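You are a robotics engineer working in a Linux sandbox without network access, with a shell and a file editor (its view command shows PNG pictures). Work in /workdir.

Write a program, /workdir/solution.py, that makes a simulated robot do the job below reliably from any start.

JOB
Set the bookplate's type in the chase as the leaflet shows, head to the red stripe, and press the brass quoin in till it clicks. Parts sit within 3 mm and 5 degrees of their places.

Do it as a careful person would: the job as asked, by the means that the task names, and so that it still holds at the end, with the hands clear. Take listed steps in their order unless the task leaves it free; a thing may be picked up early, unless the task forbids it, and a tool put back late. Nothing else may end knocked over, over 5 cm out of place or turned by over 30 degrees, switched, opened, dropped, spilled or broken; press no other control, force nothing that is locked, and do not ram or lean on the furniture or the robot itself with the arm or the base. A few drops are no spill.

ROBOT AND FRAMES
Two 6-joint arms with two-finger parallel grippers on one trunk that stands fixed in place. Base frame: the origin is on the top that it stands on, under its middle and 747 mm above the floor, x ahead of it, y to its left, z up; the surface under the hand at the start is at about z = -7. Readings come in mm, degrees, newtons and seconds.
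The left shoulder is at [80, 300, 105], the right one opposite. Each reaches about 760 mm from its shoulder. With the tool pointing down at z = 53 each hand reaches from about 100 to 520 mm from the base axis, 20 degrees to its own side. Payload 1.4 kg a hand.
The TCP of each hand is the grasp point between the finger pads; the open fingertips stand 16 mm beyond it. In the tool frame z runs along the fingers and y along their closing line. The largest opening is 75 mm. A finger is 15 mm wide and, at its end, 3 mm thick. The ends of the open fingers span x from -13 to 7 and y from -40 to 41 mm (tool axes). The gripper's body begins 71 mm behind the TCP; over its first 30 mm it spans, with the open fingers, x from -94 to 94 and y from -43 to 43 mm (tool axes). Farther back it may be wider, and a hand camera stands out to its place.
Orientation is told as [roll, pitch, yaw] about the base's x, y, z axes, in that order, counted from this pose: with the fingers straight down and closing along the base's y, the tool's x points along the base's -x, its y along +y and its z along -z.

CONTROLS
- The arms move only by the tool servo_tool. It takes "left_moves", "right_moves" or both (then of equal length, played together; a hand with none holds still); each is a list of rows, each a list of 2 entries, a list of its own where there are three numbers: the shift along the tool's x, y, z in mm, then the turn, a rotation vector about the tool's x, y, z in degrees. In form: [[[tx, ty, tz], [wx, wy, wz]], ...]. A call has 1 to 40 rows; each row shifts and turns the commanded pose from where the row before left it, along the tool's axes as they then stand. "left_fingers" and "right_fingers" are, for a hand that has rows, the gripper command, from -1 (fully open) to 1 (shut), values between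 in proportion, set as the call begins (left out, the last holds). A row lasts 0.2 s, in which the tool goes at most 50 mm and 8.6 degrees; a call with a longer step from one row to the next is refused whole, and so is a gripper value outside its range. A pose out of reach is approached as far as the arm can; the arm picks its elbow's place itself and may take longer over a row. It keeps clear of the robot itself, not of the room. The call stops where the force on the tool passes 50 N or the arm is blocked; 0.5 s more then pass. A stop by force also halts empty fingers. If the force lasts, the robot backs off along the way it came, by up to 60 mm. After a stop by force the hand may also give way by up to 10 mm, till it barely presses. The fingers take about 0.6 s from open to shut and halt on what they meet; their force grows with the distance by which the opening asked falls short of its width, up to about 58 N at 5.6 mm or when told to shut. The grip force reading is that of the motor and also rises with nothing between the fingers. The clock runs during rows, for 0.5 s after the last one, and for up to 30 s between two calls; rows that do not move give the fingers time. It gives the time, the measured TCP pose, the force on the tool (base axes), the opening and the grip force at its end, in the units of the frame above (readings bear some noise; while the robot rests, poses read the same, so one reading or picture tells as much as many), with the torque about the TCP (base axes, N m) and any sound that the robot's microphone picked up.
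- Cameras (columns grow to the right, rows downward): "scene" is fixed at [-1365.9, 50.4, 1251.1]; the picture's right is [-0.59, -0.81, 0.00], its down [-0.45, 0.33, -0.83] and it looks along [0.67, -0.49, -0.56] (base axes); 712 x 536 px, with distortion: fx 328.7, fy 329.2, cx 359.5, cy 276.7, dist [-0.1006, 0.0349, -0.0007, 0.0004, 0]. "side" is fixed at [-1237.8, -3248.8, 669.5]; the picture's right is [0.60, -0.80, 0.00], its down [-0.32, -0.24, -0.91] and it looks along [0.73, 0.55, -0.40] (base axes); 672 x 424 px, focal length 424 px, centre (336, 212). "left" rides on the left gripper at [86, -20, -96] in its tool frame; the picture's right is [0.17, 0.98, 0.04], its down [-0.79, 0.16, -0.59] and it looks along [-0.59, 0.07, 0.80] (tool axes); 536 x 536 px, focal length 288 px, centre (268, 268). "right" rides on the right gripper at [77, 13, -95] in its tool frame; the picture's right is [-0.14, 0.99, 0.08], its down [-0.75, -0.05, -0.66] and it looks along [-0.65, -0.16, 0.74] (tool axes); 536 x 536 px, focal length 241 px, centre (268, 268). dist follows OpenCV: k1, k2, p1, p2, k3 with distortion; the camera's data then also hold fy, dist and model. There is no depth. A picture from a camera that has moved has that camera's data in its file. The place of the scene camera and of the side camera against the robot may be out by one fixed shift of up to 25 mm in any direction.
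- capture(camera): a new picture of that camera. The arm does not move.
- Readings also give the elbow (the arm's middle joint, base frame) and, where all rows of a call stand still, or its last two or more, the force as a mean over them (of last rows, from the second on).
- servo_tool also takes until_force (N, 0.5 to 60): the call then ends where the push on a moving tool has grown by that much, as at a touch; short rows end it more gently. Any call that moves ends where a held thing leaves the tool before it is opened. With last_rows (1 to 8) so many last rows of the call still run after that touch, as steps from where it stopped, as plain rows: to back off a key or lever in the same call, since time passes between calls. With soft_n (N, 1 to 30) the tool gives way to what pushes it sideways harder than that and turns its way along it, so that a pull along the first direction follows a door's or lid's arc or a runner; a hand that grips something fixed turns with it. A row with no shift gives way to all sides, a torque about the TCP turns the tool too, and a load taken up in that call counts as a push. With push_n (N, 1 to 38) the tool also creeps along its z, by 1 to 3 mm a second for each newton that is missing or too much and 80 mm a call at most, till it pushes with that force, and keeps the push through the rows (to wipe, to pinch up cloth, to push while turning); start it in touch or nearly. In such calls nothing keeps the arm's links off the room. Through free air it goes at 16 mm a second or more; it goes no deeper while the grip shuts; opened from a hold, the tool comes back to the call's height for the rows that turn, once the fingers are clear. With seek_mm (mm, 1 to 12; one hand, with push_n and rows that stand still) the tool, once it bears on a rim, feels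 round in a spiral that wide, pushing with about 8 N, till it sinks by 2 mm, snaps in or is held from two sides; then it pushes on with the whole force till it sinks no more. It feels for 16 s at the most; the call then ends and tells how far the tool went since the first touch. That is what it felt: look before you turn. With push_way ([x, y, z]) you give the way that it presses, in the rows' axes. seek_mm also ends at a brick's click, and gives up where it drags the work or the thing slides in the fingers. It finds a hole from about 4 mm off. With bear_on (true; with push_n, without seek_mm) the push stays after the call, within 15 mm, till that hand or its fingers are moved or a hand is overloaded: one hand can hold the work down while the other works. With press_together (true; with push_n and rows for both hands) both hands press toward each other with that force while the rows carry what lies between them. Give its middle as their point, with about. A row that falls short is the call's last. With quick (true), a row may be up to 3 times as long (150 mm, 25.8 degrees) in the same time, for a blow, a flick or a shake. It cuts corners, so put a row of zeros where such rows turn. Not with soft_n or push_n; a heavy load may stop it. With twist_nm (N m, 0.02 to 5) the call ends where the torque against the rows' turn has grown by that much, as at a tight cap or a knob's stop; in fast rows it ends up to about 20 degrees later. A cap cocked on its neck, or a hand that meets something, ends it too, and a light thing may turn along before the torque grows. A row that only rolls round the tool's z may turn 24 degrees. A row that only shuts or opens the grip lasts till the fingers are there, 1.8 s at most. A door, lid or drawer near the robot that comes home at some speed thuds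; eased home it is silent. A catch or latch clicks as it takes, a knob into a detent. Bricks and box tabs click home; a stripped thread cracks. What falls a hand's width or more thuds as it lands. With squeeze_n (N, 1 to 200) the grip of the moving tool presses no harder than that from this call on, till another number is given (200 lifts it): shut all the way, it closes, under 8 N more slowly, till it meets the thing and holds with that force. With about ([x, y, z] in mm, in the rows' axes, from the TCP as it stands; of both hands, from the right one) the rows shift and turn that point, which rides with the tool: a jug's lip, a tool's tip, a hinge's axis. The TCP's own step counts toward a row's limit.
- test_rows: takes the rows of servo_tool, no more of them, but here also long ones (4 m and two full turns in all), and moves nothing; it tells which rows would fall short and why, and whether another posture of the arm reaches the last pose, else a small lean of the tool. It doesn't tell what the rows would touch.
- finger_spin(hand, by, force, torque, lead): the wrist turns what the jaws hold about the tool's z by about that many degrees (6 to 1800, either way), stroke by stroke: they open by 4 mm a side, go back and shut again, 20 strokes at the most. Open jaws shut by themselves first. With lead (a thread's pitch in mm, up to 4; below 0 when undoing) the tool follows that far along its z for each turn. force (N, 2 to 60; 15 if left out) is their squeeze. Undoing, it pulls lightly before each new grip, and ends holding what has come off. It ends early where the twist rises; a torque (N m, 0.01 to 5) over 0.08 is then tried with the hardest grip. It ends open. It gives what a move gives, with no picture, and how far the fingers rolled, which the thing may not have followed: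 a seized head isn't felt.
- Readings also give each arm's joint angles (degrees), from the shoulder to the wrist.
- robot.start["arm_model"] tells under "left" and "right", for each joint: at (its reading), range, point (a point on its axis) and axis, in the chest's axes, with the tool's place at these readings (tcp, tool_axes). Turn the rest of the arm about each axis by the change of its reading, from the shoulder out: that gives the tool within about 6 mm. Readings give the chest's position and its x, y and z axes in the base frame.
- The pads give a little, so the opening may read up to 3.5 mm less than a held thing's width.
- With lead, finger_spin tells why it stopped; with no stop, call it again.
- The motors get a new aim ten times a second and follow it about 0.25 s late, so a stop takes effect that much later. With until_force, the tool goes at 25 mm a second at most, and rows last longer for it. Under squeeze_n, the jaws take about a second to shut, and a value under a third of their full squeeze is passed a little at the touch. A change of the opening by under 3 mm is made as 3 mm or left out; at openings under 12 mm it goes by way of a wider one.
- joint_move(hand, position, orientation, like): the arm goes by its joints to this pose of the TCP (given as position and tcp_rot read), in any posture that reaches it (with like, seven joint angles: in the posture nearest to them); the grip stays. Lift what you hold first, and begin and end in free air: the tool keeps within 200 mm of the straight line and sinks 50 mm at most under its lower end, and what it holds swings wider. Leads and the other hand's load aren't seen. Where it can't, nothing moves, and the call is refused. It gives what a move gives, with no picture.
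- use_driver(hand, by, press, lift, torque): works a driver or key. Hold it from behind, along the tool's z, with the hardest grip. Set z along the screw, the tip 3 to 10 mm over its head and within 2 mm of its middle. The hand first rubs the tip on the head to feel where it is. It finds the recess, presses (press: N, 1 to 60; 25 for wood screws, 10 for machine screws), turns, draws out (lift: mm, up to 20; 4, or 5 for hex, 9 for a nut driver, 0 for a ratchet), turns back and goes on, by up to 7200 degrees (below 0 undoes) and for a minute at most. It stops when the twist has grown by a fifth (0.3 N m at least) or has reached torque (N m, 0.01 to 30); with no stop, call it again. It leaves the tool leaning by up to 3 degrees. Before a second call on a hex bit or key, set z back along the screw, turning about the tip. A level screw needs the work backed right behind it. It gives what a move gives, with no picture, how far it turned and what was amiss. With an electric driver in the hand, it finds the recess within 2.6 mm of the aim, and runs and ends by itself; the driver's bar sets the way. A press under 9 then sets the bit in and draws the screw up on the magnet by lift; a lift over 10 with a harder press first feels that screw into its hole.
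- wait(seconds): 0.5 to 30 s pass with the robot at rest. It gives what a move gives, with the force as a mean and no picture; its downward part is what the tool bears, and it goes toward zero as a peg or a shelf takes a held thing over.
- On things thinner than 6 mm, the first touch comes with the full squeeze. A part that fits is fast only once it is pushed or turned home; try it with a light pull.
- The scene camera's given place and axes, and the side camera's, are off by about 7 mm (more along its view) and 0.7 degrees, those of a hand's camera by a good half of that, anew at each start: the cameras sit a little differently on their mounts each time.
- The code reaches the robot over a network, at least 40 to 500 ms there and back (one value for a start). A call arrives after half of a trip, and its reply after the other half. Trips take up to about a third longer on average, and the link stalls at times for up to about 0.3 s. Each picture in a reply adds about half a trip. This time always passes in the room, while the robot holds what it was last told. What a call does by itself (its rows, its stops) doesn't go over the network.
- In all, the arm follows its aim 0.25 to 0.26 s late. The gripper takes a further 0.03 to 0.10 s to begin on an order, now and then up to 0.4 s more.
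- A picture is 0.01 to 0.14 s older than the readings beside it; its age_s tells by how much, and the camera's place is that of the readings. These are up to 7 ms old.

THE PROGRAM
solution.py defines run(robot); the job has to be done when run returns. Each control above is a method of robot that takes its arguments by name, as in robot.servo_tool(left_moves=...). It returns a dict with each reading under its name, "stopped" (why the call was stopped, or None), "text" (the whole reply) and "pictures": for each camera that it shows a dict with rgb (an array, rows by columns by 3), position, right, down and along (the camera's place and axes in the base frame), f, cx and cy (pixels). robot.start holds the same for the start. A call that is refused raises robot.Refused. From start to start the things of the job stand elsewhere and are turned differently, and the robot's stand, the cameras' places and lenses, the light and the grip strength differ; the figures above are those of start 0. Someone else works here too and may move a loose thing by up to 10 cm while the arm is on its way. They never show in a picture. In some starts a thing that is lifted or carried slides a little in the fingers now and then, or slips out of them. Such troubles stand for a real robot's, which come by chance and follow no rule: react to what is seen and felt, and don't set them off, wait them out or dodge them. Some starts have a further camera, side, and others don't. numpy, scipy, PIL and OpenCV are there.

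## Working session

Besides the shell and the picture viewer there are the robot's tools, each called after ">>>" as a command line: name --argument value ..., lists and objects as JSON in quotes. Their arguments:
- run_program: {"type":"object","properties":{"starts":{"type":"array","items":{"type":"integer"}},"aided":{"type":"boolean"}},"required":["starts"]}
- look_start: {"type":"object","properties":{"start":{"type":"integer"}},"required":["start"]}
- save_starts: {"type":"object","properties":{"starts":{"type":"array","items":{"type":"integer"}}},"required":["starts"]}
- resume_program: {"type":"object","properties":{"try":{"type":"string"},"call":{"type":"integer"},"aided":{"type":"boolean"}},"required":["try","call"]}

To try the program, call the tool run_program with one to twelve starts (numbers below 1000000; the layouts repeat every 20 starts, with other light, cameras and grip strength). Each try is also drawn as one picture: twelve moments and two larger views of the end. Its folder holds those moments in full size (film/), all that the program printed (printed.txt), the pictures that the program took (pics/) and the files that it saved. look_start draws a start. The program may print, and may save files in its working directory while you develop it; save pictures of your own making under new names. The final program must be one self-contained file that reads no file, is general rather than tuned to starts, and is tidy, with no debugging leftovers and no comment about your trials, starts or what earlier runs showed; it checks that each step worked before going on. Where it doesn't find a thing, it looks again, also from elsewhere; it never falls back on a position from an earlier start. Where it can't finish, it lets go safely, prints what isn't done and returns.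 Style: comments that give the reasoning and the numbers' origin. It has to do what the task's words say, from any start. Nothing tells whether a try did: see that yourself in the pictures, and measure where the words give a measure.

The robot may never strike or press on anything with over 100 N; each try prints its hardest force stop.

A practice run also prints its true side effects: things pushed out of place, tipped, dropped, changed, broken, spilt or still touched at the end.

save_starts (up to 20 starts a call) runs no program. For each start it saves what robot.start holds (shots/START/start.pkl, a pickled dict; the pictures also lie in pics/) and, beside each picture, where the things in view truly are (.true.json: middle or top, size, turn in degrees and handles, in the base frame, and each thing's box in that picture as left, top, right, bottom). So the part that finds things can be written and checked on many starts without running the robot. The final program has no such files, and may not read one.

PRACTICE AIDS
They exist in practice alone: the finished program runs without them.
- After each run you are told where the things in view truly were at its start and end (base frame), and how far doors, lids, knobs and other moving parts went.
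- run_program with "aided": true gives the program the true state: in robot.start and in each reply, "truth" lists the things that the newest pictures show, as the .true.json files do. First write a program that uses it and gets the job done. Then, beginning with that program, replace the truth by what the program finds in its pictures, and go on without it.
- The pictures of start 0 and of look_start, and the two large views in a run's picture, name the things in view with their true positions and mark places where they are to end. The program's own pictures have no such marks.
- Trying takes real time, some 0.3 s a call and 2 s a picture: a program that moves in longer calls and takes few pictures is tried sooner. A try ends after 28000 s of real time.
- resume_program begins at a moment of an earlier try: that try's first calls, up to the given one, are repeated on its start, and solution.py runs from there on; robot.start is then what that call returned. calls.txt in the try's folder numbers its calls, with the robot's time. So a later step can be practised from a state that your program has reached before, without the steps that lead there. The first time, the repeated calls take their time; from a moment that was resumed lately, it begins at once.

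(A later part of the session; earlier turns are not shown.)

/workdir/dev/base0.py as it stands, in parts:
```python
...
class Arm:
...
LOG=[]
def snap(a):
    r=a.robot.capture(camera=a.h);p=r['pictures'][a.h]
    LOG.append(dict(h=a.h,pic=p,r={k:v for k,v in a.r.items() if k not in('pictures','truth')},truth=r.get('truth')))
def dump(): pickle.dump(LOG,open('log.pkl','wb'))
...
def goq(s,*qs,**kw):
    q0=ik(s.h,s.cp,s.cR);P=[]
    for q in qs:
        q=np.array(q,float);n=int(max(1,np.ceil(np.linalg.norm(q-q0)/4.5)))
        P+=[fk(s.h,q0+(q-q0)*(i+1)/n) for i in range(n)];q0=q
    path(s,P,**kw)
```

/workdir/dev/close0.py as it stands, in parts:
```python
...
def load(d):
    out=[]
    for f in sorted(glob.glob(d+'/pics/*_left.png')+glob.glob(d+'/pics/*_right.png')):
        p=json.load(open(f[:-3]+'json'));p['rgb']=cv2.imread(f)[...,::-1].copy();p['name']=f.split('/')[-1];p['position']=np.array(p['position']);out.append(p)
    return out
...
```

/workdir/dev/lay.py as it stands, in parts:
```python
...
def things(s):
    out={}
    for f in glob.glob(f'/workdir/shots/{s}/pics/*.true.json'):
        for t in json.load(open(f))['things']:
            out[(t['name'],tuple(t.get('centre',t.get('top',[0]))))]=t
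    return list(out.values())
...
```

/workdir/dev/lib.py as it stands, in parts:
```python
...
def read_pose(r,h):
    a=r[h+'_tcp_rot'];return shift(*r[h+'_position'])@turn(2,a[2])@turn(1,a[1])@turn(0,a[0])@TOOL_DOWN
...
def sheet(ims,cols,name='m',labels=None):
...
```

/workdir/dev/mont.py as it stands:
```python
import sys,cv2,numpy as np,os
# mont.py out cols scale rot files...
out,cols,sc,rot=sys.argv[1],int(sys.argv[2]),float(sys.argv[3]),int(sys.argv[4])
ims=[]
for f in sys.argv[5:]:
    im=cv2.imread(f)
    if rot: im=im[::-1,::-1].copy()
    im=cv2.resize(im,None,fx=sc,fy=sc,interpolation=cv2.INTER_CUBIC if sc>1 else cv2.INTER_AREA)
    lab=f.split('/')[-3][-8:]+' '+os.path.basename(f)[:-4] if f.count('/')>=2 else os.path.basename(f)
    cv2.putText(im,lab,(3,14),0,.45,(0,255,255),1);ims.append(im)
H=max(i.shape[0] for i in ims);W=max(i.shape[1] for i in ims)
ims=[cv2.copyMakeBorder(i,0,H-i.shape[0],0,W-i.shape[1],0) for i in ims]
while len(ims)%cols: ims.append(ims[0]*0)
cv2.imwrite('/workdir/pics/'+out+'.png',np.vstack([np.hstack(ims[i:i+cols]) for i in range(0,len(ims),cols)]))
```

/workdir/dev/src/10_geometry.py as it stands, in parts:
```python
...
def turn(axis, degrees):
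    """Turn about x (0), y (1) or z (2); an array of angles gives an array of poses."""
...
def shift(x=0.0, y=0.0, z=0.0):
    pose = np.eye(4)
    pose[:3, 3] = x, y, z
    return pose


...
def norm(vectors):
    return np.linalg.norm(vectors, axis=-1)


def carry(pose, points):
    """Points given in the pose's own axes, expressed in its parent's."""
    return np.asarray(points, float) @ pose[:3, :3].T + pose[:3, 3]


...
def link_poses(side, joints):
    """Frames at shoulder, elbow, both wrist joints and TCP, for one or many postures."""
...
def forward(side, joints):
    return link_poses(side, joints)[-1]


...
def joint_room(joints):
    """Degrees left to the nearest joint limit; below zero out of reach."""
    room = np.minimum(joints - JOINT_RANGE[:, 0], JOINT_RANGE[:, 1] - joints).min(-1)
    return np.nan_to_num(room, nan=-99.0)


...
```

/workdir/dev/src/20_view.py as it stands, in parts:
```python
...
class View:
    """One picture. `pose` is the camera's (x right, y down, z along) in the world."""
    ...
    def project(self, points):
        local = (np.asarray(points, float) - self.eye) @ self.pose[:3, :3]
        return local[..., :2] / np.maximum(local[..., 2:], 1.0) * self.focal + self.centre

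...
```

```bash
cd /workdir; ls runs/007_start9/pics | grep png | tr '\n' ' '; echo; ls runs/004_start0/pics | grep png| tr '\n' ' '; echo; ls runs/008_start9/pics | grep png| tr '\n' ' '; cat solution.py | tail -40; python3 dev/mont.py m 2 1.0 0 start0/pics/000_scene.png start0/pics/000_side.png start0/pics/000_left.png start0/pics/000_right.png
```

```text
000_left.png 000_right.png 000_scene.png 000_side.png 002_left.png 005_left.png 007_left.png 010_left.png 012_left.png 015_left.png 017_left.png 019_left.png 022_left.png 024_right.png 027_right.png 029_right.png 032_right.png 034_right.png 037_right.png 039_right.png 041_right.png 044_right.png 047_left.png 049_left.png 052_left.png 054_left.png 057_left.png 060_left.png 063_left.png 066_left.png 069_left.png 071_left.png 074_left.png 076_left.png 079_left.png 081_left.png 084_left.png 086_left.png 090_left.png 092_left.png 095_left.png 097_left.png 101_right.png 104_right.png 106_right.png 109_right.png 111_right.png 114_right.png 117_right.png 120_right.png 122_right.png 124_right.png 126_right.png 132_left.png 133_right.png 137_left.png 138_right.png 141_left.png 142_right.png 145_left.png 146_right.png 149_left.png 150_right.png 
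000_left.png 000_right.png 000_scene.png 000_side.png 003_left.png 005_left.png 008_left.png 010_left.png 012_left.png 015_left.png 017_left.png 021_right.png 023_right.png 025_right.png 028_right.png 030_right.png 
000_left.png 000_right.png 000_scene.png 000_side.png 009_left.png 010_right.png 012_left.png 013_right.png 016_left.png 017_right.png 019_left.png 020_right.png 022_left.png 023_right.png         s.upd(s.robot.servo_tool(**a,**kw))
    if s.r['stopped'] or np.linalg.norm(s.p-s.cp)>28 or Rot.from_matrix(s.R.T@s.cR).magnitude()>.2: say('SHORT',s.h,s.p,s.cp,s.r['stopped']);s.cp,s.cR=s.p,s.R
def goq(s,*qs,**kw):
    q0=ik(s.h,s.cp,s.cR);P=[]
    for q in qs:
        q=np.array(q,float);n=int(max(1,np.ceil(np.linalg.norm(q-q0)/4.5)))
        P+=[fk(s.h,q0+(q-q0)*(i+1)/n) for i in range(n)];q0=q
    path(s,P,**kw)
def run(robot):
    try: main(robot)
    finally: dump()
def main(robot):
    A={h:Arm(robot,h) for h in('left','right')}
    home=[0,-15,108,85,0,0]
    a=A['left'];b=A['right']
    goq(a,home);goq(b,home)
    goq(b,ik('right',[260,-90,70],rpy(0,0,20)),still=2)
    p0=b.cp.copy();R=b.cR.copy()
    for ax in range(3):
        for d in [0,.5,1,1.5,2,2.5,3,2.5,2,1.5,1,.5,0,-.5,-1,-1.5,0]:
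            path(b,[(p0+np.eye(3)[ax]*d,R)]);say(ax,d,(b.p-p0).round(1),(ik('right',b.p,b.R)-ik('right',b.cp,b.cR)).round(2),b.r['right_ft_force'])
    for i in range(4):
        b.upd(robot.wait(seconds=1));say('wait',(b.p-p0).round(1))
    rng=np.random.default_rng(0)
    for amp in (0,.3,.6):
      for i in range(6):
        p=p0+rng.uniform(-3,3,3);q=ik('right',p,R)
        path(b,[fk('right',q+amp*(1-k/8)*(-1)**k*np.array([1,1,-1,1,1,1])) for k in range(9)]);say('dither',amp,(b.p-p).round(1),(ik('right',b.p,b.R)-q).round(2),b.r['right_ft_force'])
    path(b,[(p0*[1,1,0]+[0,0,30],R)],fingers=1,still=4);snap(b)
    for z in list(range(24,-1,-2))+[4,8,12,16,20,24,30]:
        path(b,[(p0*[1,1,0]+[0,0,z],R)],still=2);say('down',z,b.p,torpy(b.R).round(1),b.r['right_ft_force'],b.r['stopped'])
        if z%4==0: snap(b);LOG[-1]['tag']='down'
    for uf in (4,8):
        r=robot.servo_tool(right_moves=[[[0,0,1.5],[0,0,0]]]*20,until_force=uf);say('until',uf,r['right_position'],r['right_ft_force'],r['stopped'],r['time'])
        r=robot.servo_tool(right_moves=[[[0,0,0],[0,0,0]]]*3);say('still',r['right_position'],r['right_ft_force'],r['stopped'])
        r=robot.servo_tool(right_moves=[[[0,0,-5],[0,0,0]]]*3);say('up15',r['right_position'],r['right_ft_force'],r['stopped'])
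    for pn in (2,5):
        r=robot.servo_tool(right_moves=[[[0,0,0],[0,0,0]]]*15,push_n=pn);say('push',pn,r['right_position'],r['right_ft_force'],r['stopped'],r['time'],{k:v for k,v in r.items() if k not in robot.start})
        r=robot.servo_tool(right_moves=[[[0,0,0],[0,0,0]]]*3);say('still',r['right_position'],r['right_ft_force'],r['stopped'])
        r=robot.servo_tool(right_moves=[[[0,0,-5],[0,0,0]]]*3);say('up15',r['right_position'],r['right_ft_force'],r['stopped'])
```

View /workdir/pics/m.png

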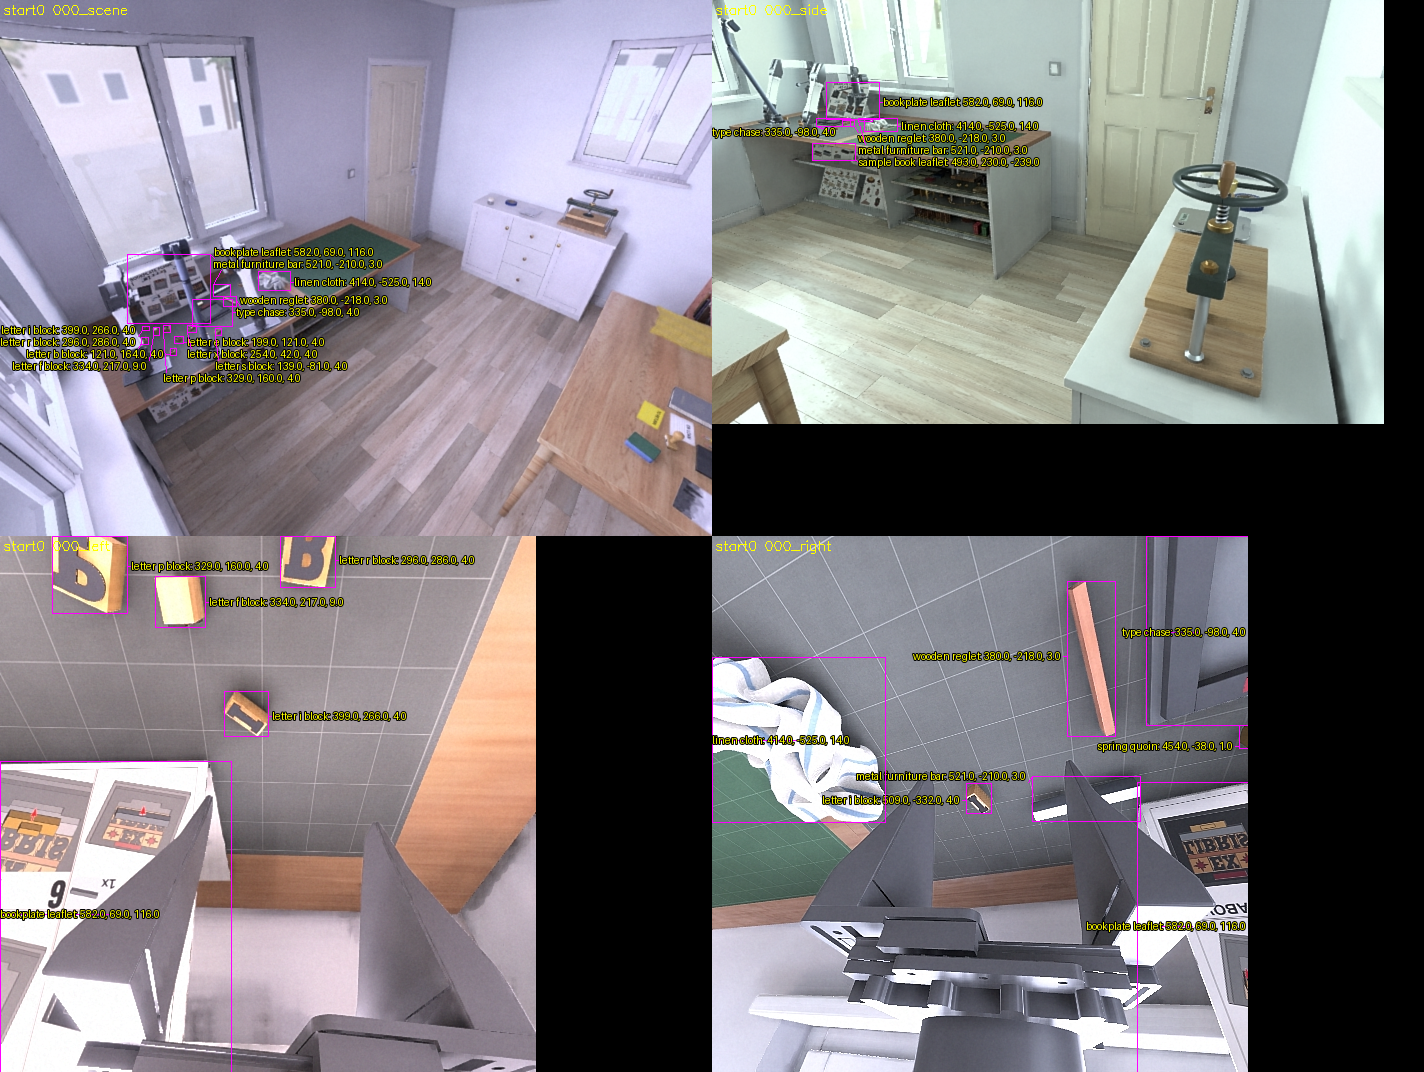

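```bash
cd /workdir; python3 dev/mont.py m 4 0.66 1 runs/004_start0/pics/0{03,05,08,10,12,15,17}_left.png runs/004_start0/pics/0{21,23,25,28,30}_right.png
```

```text
(no output)
```

View /workdir/pics/m.png

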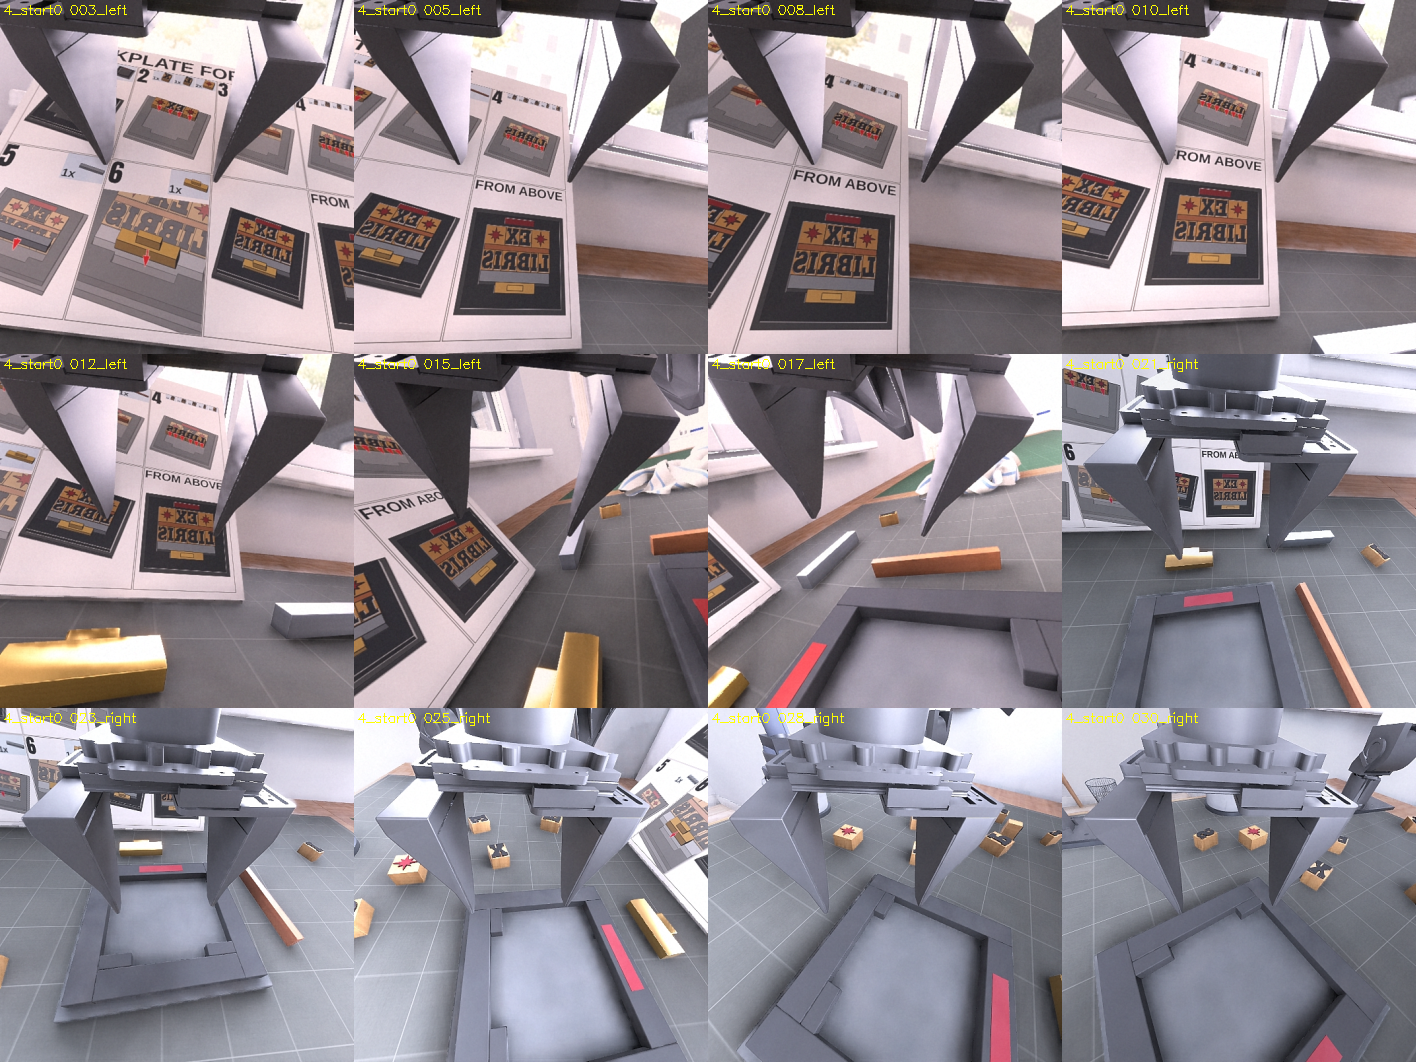

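```bash
cd /workdir; python3 -c "
import cv2,numpy as np
a=cv2.imread('runs/004_start0/pics/008_left.png')[::-1,::-1]
b=cv2.imread('runs/004_start0/pics/003_left.png')[::-1,::-1]
A=cv2.resize(a[290:510,50:310],None,fx=3,fy=3,interpolation=cv2.INTER_CUBIC)
B=cv2.resize(b[270:490,80:340],None,fx=3,fy=3,interpolation=cv2.INTER_CUBIC)
cv2.imwrite('pics/m.png',np.hstack([A,B]))
"; cat shots/0/pics/000_right.true.json | head -c 3000
```

```text
{"time_s": 0.0, "things": [{"name": "type chase", "centre": [335.0, -98.0, 4.0], "size": [174.0, 159.0, 22.0], "yaw": -75.0, "tilt": 0, "foot_top_z": [-7.0, 15.0], "box": [434, 0, 536, 189]}, {"name": "letter e block", "centre": [199.0, 121.0, 4.0], "size": [22.0, 32.0, 21.0], "yaw": 127.0, "tilt": 0, "foot_top_z": [-7.0, 14.0]}, {"name": "letter x block", "centre": [254.0, 42.0, 4.0], "size": [25.0, 32.0, 21.0], "yaw": 27.0, "tilt": 0, "foot_top_z": [-7.0, 14.0]}, {"name": "letter i block", "centre": [399.0, 266.0, 4.0], "size": [13.0, 32.0, 21.0], "yaw": -26.0, "tilt": 0, "foot_top_z": [-7.0, 14.0]}, {"name": "letter b block", "centre": [121.0, 164.0, 4.0], "size": [24.0, 32.0, 21.0], "yaw": 69.0, "tilt": 0, "foot_top_z": [-7.0, 14.0]}, {"name": "letter r block", "centre": [296.0, 286.0, 4.0], "size": [26.0, 32.0, 21.0], "yaw": -86.0, "tilt": 0, "foot_top_z": [-7.0, 14.0]}, {"name": "letter i block", "centre": [509.0, -332.0, 4.0], "size": [13.0, 32.0, 21.0], "yaw": -60.0, "tilt": 0, "foot_top_z": [-7.0, 14.0], "box": [254, 247, 279, 277]}, {"name": "letter s block", "centre": [139.0, -81.0, 4.0], "size": [20.0, 32.0, 21.0], "yaw": -153.0, "tilt": 0, "foot_top_z": [-7.0, 14.0]}, {"name": "wooden reglet", "centre": [380.0, -218.0, 3.0], "size": [117.0, 8.0, 19.0], "yaw": -159.0, "tilt": 0, "foot_top_z": [-7.0, 12.0], "box": [355, 45,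 403, 200]}, {"name": "metal furniture bar", "centre": [521.0, -210.0, 3.0], "size": [117.0, 16.0, 19.0], "yaw": -74.0, "tilt": 0, "foot_top_z": [-7.0, 12.0], "box": [320, 240, 428, 285]}, {"name": "spring quoin", "centre": [454.0, -38.0, 1.0], "size": [65.0, 15.0, 32.0], "yaw": 106.0, "tilt": 90, "foot_top_z": [-7.0, 8.0], "box": [527, 189, 536, 212]}, {"name": "letter f block", "centre": [334.0, 217.0, 9.0], "size": [18.0, 32.0, 23.0], "yaw": -77.0, "tilt": 90, "foot_top_z": [-7.0, 25.0]}, {"name": "letter p block", "centre": [329.0, 160.0, 4.0], "size": [31.0, 35.0, 22.0], "yaw": -103.0, "tilt": 0, "foot_top_z": [-7.0, 16.0]}, {"name": "linen cloth", "centre": [414.0, -525.0, 14.0], "corners": [[329.0, -613.0, 9.0], [531.0, -597.0, 0.0], [513.0, -460.0, 12.0], [354.0, -471.0, 10.0]], "top_z": 65.0, "own_corners": [[384.0, -521.0, -6.0], [329.0, -613.0, 9.0], [532.0, -549.0, -6.0], [430.0, -457.0, -6.0]], "lies_open": 0.25, "box": [0, 121, 173, 286]}, {"name": "bookplate leaflet", "centre": [582.0, 69.0, 116.0], "size": [388.0, 178.0, 245.0], "yaw": -77.0, "tilt": 0, "foot_top_z": [-7.0, 238.0], "box": [425, 246, 536, 536]}, {"name": "sample book leaflet", "centre": [493.0, 230.0, -239.0], "size": [388.0, 178.0, 245.0], "yaw": -51.0, "tilt": 0, "foot_top_z": [-362.0, -117.0]}]}
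```

View /workdir/pics/m.png

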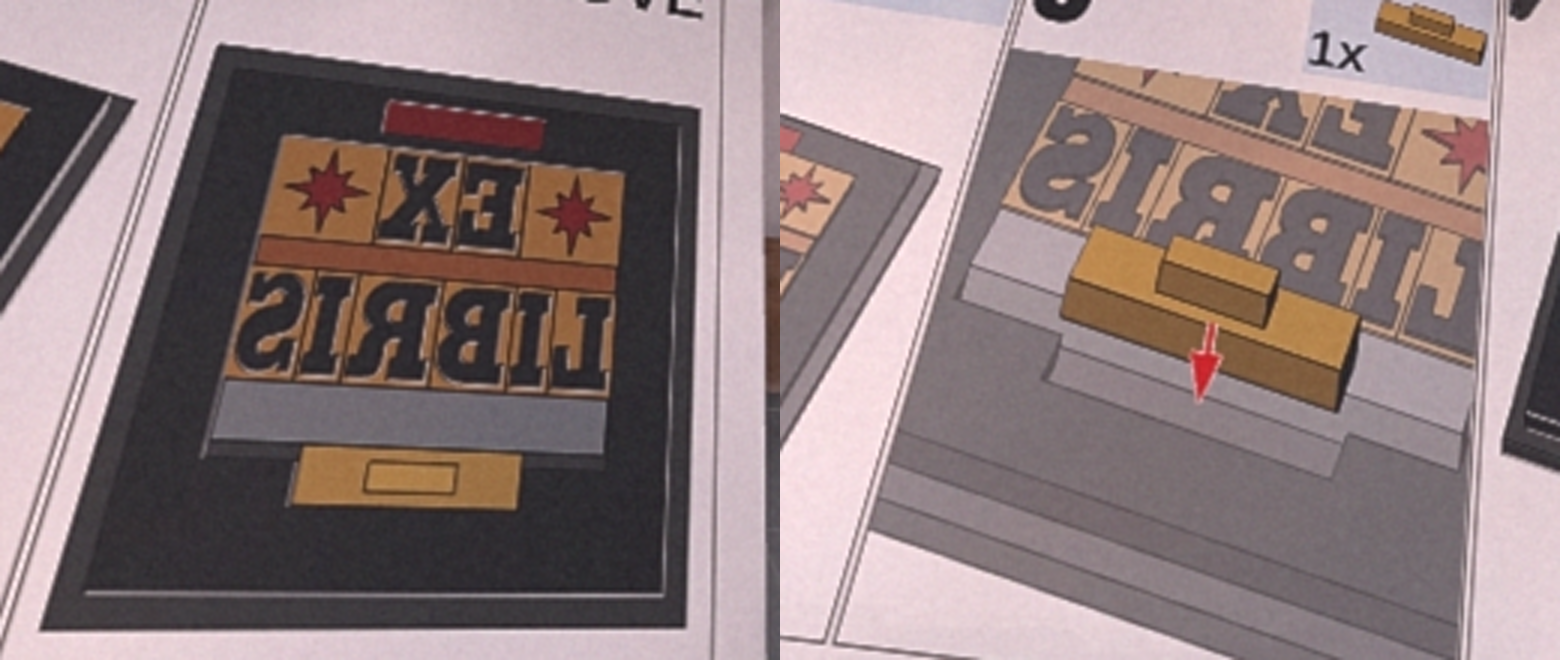

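```bash
cd /workdir/dev; cat > t1.py <<'E'
from lay import *
job=lambda t:any(k in t['name'] for k in('block','reglet','furniture','quoin','chase'))
for s in list(range(20))+[20,21,25,40,41,45,1005]:
    T=[t for t in things(s) if t['centre'][2]>-50]
    J=[t for t in T if job(t) and ' f ' not in t['name'] and ' p ' not in t['name']]
    o=[]
    for t in T:
        if job(t) or 'leaflet' in t['name']: continue
        d=min((np.hypot(*(np.array(t['centre'][:2])-j['centre'][:2])),j['name']) for j in J)
        o.append(f"{t['name'][:12]} {[int(v) for v in t['centre'][:2]]} {[int(v) for v in t.get('size',[])]} d{d[0]:.0f}")
    print(s,len(J),'; '.join(o))
E
python3 t1.py; python3 mont.py m 4 0.66 1 ../runs/008_start9/pics/0{09,12,16,19}_left.png ../runs/008_start9/pics/0{10,13,17,20}_right.png
```

```text
0 11 linen cloth [414, -525] [] d215
1 12 marble booke [477, -435] [85, 64, 135] d181; glue bottle [503, -156] [66, 42, 175] d117
2 14 
3 13 
4 13 spray bottle [528, 320] [111, 58, 270] d159
5 12 linen cloth [326, -387] [] d134
6 13 glue bottle [561, 405] [66, 42, 175] d187
7 13 linen cloth [404, -552] [] d159
8 13 linen cloth [316, -533] [] d154
9 14 
10 14 
11 13 linen cloth [362, -457] [] d185
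12 14 
13 13 linen cloth [409, -515] [] d174
14 11 linen cloth [276, -432] [] d186
15 7 linen cloth [395, -539] [] d147; marble booke [470, 469] [85, 64, 135] d262; marble booke [662, -509] [85, 64, 135] d191
16 13 linen cloth [262, -353] [] d199
17 11 marble booke [398, 509] [85, 64, 135] d180; linen cloth [322, -481] [] d164; glue bottle [611, -481] [66, 42, 175] d168
18 9 linen cloth [327, -458] [] d162; glue bottle [603, -346] [66, 42, 175] d158
19 12 linen cloth [265, -529] [] d128
20 11 linen cloth [414, -525] [] d215
21 14 marble booke [477, -435] [85, 64, 135] d181
25 13 linen cloth [326, -387] [] d134
40 10 linen cloth [414, -525] [] d215
41 12 marble booke [477, -435] [85, 64, 135] d181; glue bottle [503, -156] [66, 42, 175] d117
45 13 linen cloth [326, -387] [] d134
1005 14 linen cloth [326, -387] [] d134
```

View /workdir/pics/m.png

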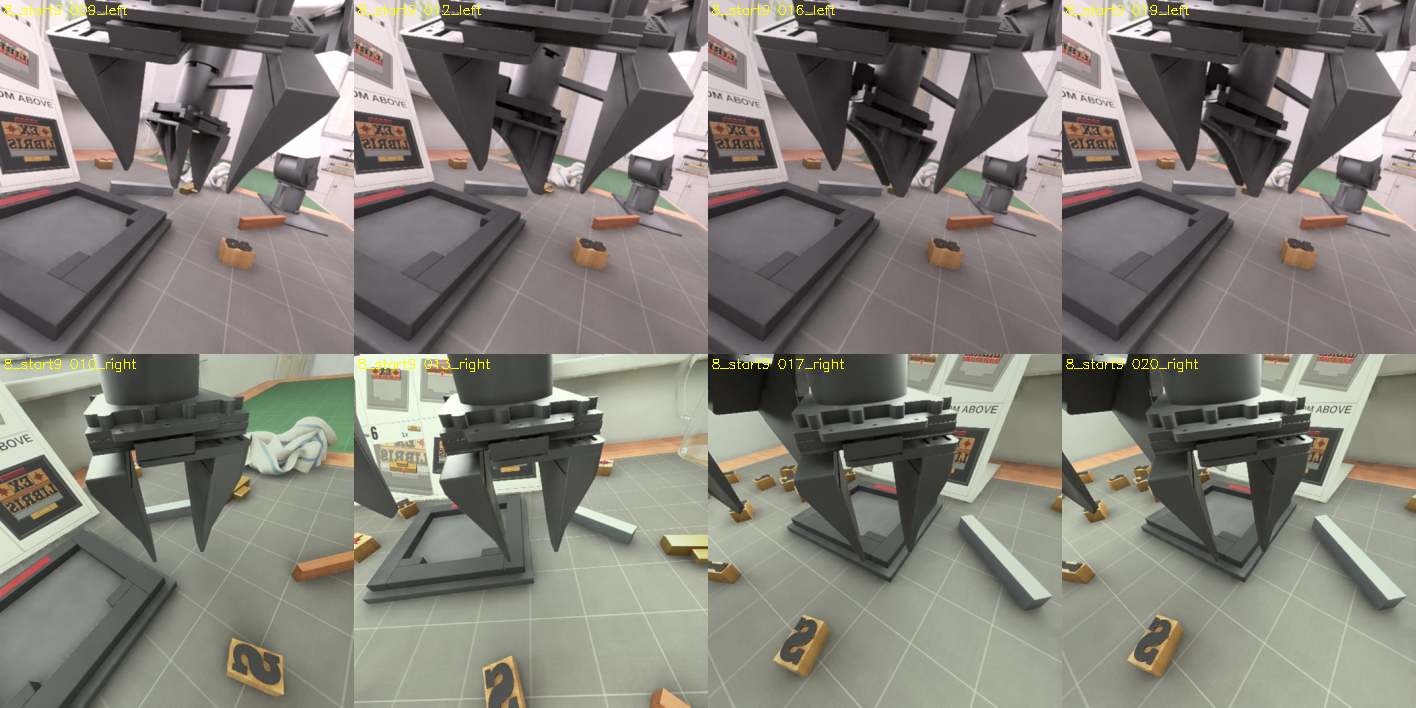

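```bash
cd /workdir/dev; cat > t1.py <<'E'
from lib import *
L=pickle.load(open('/workdir/runs/008_start9/log.pkl','rb'))
for i,e in enumerate(L): print(i,e['h'],e['r']['left_position'],e['r']['right_position'],e['r']['right_tcp_rot'],e['r']['right_opening'])
ims=[]
for i in (0,2,4):
    v=View(L[i]['pic']);T=read_pose(L[i+1]['r'],'right')
    im=cv2.resize(np.clip(255*(v.rgb[...,::-1]/160.)**.7,0,255).astype(np.uint8),None,fx=2,fy=2,interpolation=cv2.INTER_CUBIC)
    for x in range(-100,121,20):
        for z in range(-180,21,20):
            p=v.project(carry(T,[x,0,z]));cv2.circle(im,tuple(np.int32(p*2)),2,(0,0,255) if x==0 or z==0 else (0,255,0),-1)
    ims.append(im[::-1,::-1][60:640,380:900])
sheet(ims,3)
E
python3 t1.py
```

```text
0 left [299.7, 60.8, 108.9] [299.2, -60.7, 70.0] [0.0, 0.2, -49.9] 37.0
1 right [299.7, 60.8, 108.9] [299.2, -60.7, 70.0] [0.0, 0.2, -49.9] 37.0
2 left [299.7, 60.8, 108.9] [299.9, -60.0, 70.3] [0.2, 0.1, -0.1] 37.0
3 right [299.7, 60.8, 108.9] [299.9, -60.0, 70.3] [0.2, 0.1, -0.1] 37.0
4 left [299.7, 60.8, 108.9] [298.9, -60.2, 70.3] [0.2, 0.0, 36.8] 37.0
5 right [299.7, 60.8, 108.9] [298.9, -60.2, 70.3] [0.2, 0.0, 36.8] 37.0
6 left [299.7, 60.8, 108.9] [298.9, -60.2, 70.3] [0.2, 0.0, 36.8] 37.0
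7 right [299.7, 60.8, 108.9] [298.9, -60.2, 70.3] [0.2, 0.0, 36.8] 37.0
8 left [299.7, 60.8, 108.9] [298.9, -60.2, 70.3] [0.2, 0.0, 36.8] 37.0
9 right [299.7, 60.8, 108.9] [298.9, -60.2, 70.3] [0.2, 0.0, 36.8] 37.0
```

View /workdir/pics/m.png

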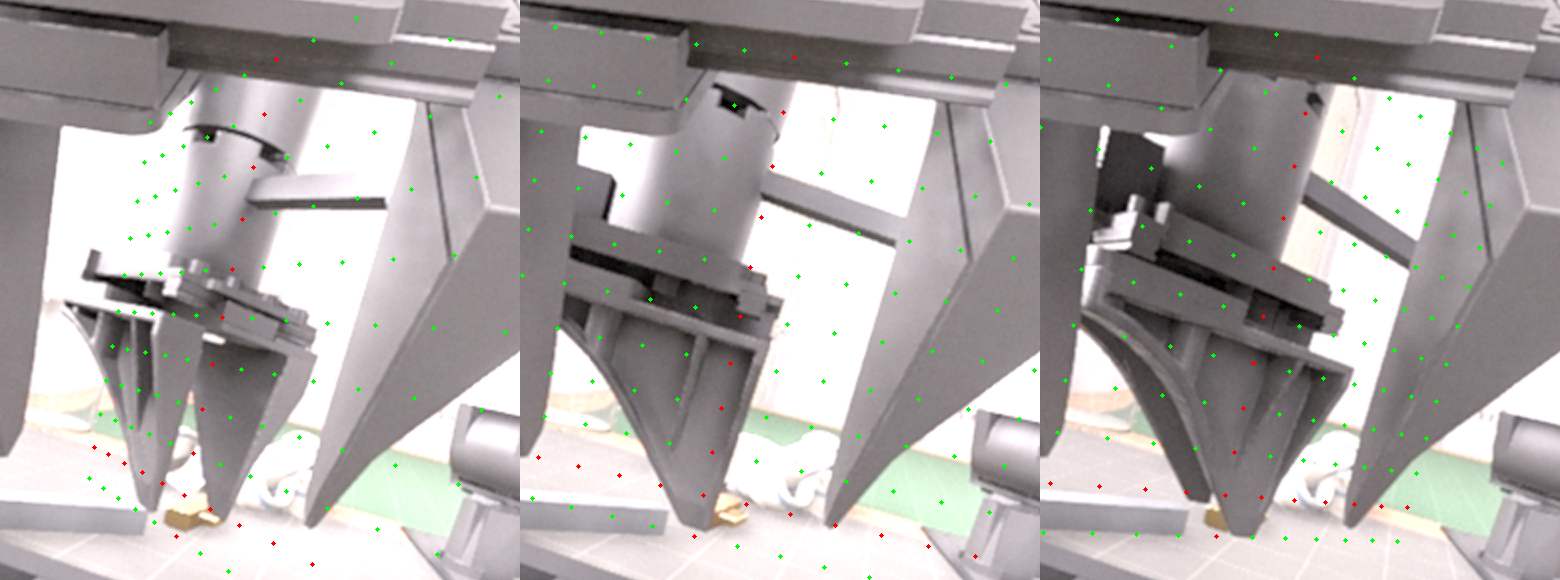

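```bash
cd /workdir/dev; cat > surv.py <<'E'
from lib import *
rng=np.random.default_rng(0)
HP=np.array([[x,s*y,z] for x,y,z in[(6,41,17),(10,60,-55),(-94,45,-70),(-94,45,-100),(110,45,-95),(100,45,-125)] for s in(1,-1)],float)
def mount(side):
    M=shift(82,0,-95)@turn(1,-38)@turn(2,90);return M
gx,gy=np.meshgrid(np.arange(0,660,20),np.arange(-60,620,20));G=np.c_[gx.ravel(),gy.ravel(),0*gx.ravel()+20.]
G=G[(norm(G[:,:2])>60)&~((abs(G[:,0]-60)<55)&(abs(G[:,1]-300)<120))&(norm(G[:,:2]-[60,300])<640)]
Q=np.array(list(itertools.product(range(-90,61,10),range(-60,21,10),range(-30,21,10),(85,),range(-30,31,15),(-110,-85,-60,-30,0,30,60,85,110))),float)
Q[:,2]=90+Q[:,2]-Q[:,1]
Q=Q[joint_room(Q)>1]
T=forward('left',Q);P=np.einsum('nij,kj->nki',T[:,:3,:3],HP)+T[:,None,:3,3]
el=link_poses('left',Q)[1][:,:3,3]
ok=(P[...,0].min(1)>100)&(P[...,0].max(1)<400)&(P[...,1].max(1)<425)&(P[...,1].min(1)>40)&(P[...,2].min(1)>125)&(norm(P[...,:2]).min(1)>120)&(norm(P[...,:2]-[60,300]).min(1)>75)&(el[:,0]>-60)&(el[:,1]<400)
Q=Q[ok];T=T[ok];print(len(Q))
C=T@mount('left');X=np.einsum('nki,nij->nkj',G[None]-C[:,None,:3,3],C[:,:3,:3]);u=X[...,:2]/np.maximum(X[...,2:],1)
vis=(abs(u[...,0])<.8)&(u[...,1]>-.8)&((u[...,1]<-.05)|((abs(u[...,0])>.6)&(u[...,1]<.15)))
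d=norm(X);res=vis*np.sqrt((C[:,2,3,None]-20)/np.maximum(X[...,2],1)**3)*270*np.clip(((C[:,2,3,None]-20)/d-.35)/.35,0,1)
res=np.minimum(res,1.)
def val(R): s=-np.sort(-R,axis=0);return (np.sqrt(s[0])+.6*np.sqrt(s[1])).mean()
for n in(5,6,7):
  best=None
  for rep in range(4):
    S=list(rng.choice(len(Q),n))
    for it in range(3):
        for k in range(n):
            o=-np.sort(-res[[s for j,s in enumerate(S) if j!=k]],axis=0)
            a=np.maximum(res,o[0]);b=np.maximum(np.minimum(res,o[0]),o[1]);S[k]=(np.sqrt(a)+.6*np.sqrt(b)).mean(1).argmax()
    if best is None or val(res[S])>val(res[best]): best=S
  S=sorted(best,key=lambda s:Q[s,5]);print(n,val(res[S]),(res[S].max(0)<.2).mean(),(np.sort(res[S],0)[-2]<.2).mean());print(np.c_[Q[S],C[S,:3,3]].round())
E
python3 surv.py
```

```text
2595
5 1.1359900589382437 0.0674373795761079 0.3535645472061657
[[ -20.  -30.  110.   85.   30. -110.  277.  368.  372.]
 [  10.  -30.  100.   85.   15.   85.  237.  227.  310.]
 [  10.  -20.  100.   85.  -15.   85.  260.  193.  345.]
 [ -20.  -30.  100.   85.  -15.  110.  188.  112.  390.]
 [ -10.  -20.  100.   85.  -30.  110.  255.  125.  392.]]
6 1.219124580157095 0.07514450867052024 0.22254335260115607
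[[ -20.  -30.  100.   85.   30. -110.  266.  372.  423.]
 [ -40.  -10.   90.   85.   15.  -85.  321.  264.  357.]
 [  10.  -30.  100.   85.   15.   85.  237.  227.  310.]
 [  10.  -20.  100.   85.  -15.   85.  260.  193.  345.]
 [ -10.  -30.  120.   85.  -30.   85.  161.  136.  320.]
 [ -10.    0.   90.   85.  -30.  110.  346.  109.  357.]]
7 1.2875853964872306 0.031791907514450865 0.19460500963391136
[[ -20.  -30.  100.   85.   30. -110.  266.  372.  423.]
 [ -20.  -30.  120.   85.   30. -110.  279.  367.  321.]
 [ -30.  -10.   90.   85.    0.  -85.  324.  293.  323.]
 [  10.  -20.  100.   85.   15.   85.  270.  233.  282.]
 [ -10.  -30.  120.   85.  -30.   85.  161.  136.  320.]
 [  20.  -20.  100.   85.  -15.   85.  276.  230.  345.]
 [ -10.  -20.  100.   85.  -30.  110.  255.  125.  392.]]
```

```bash
cd /workdir; cat dev/base0.py > solution.py; cat >> solution.py <<'E'
def run(robot):
    try: main(robot)
    finally: dump()
def main(robot):
    A={h:Arm(robot,h) for h in('left','right')}
    home=[0,-15,103,85,0,0]
    for h,a in A.items():
        LOG.append(dict(h=h,pic=robot.start['pictures'][h],r={k:v for k,v in robot.start.items() if k not in('pictures','truth')},truth=robot.start.get('truth')))
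        goq(a,home,still=1);snap(a)
    for h,a in A.items():
        sg=1 if h=='left' else -1;m=np.array([sg,1,1,1,sg,sg])
        for q in ([10,-20,100,85,15,85],[20,-20,100,85,-15,85],[-10,-30,115,85,-30,105],[-30,5,87,85,0,10],[-35,-10,92,85,0,-80],[-20,-30,112,85,30,-110]):
            goq(a,q*m,still=1);snap(a)
        if h=='left': goq(a,[-35,5,115,35,0,0]*m,still=1,fingers=1);snap(a)
        goq(a,home)
E
```

```text
(no output)
```

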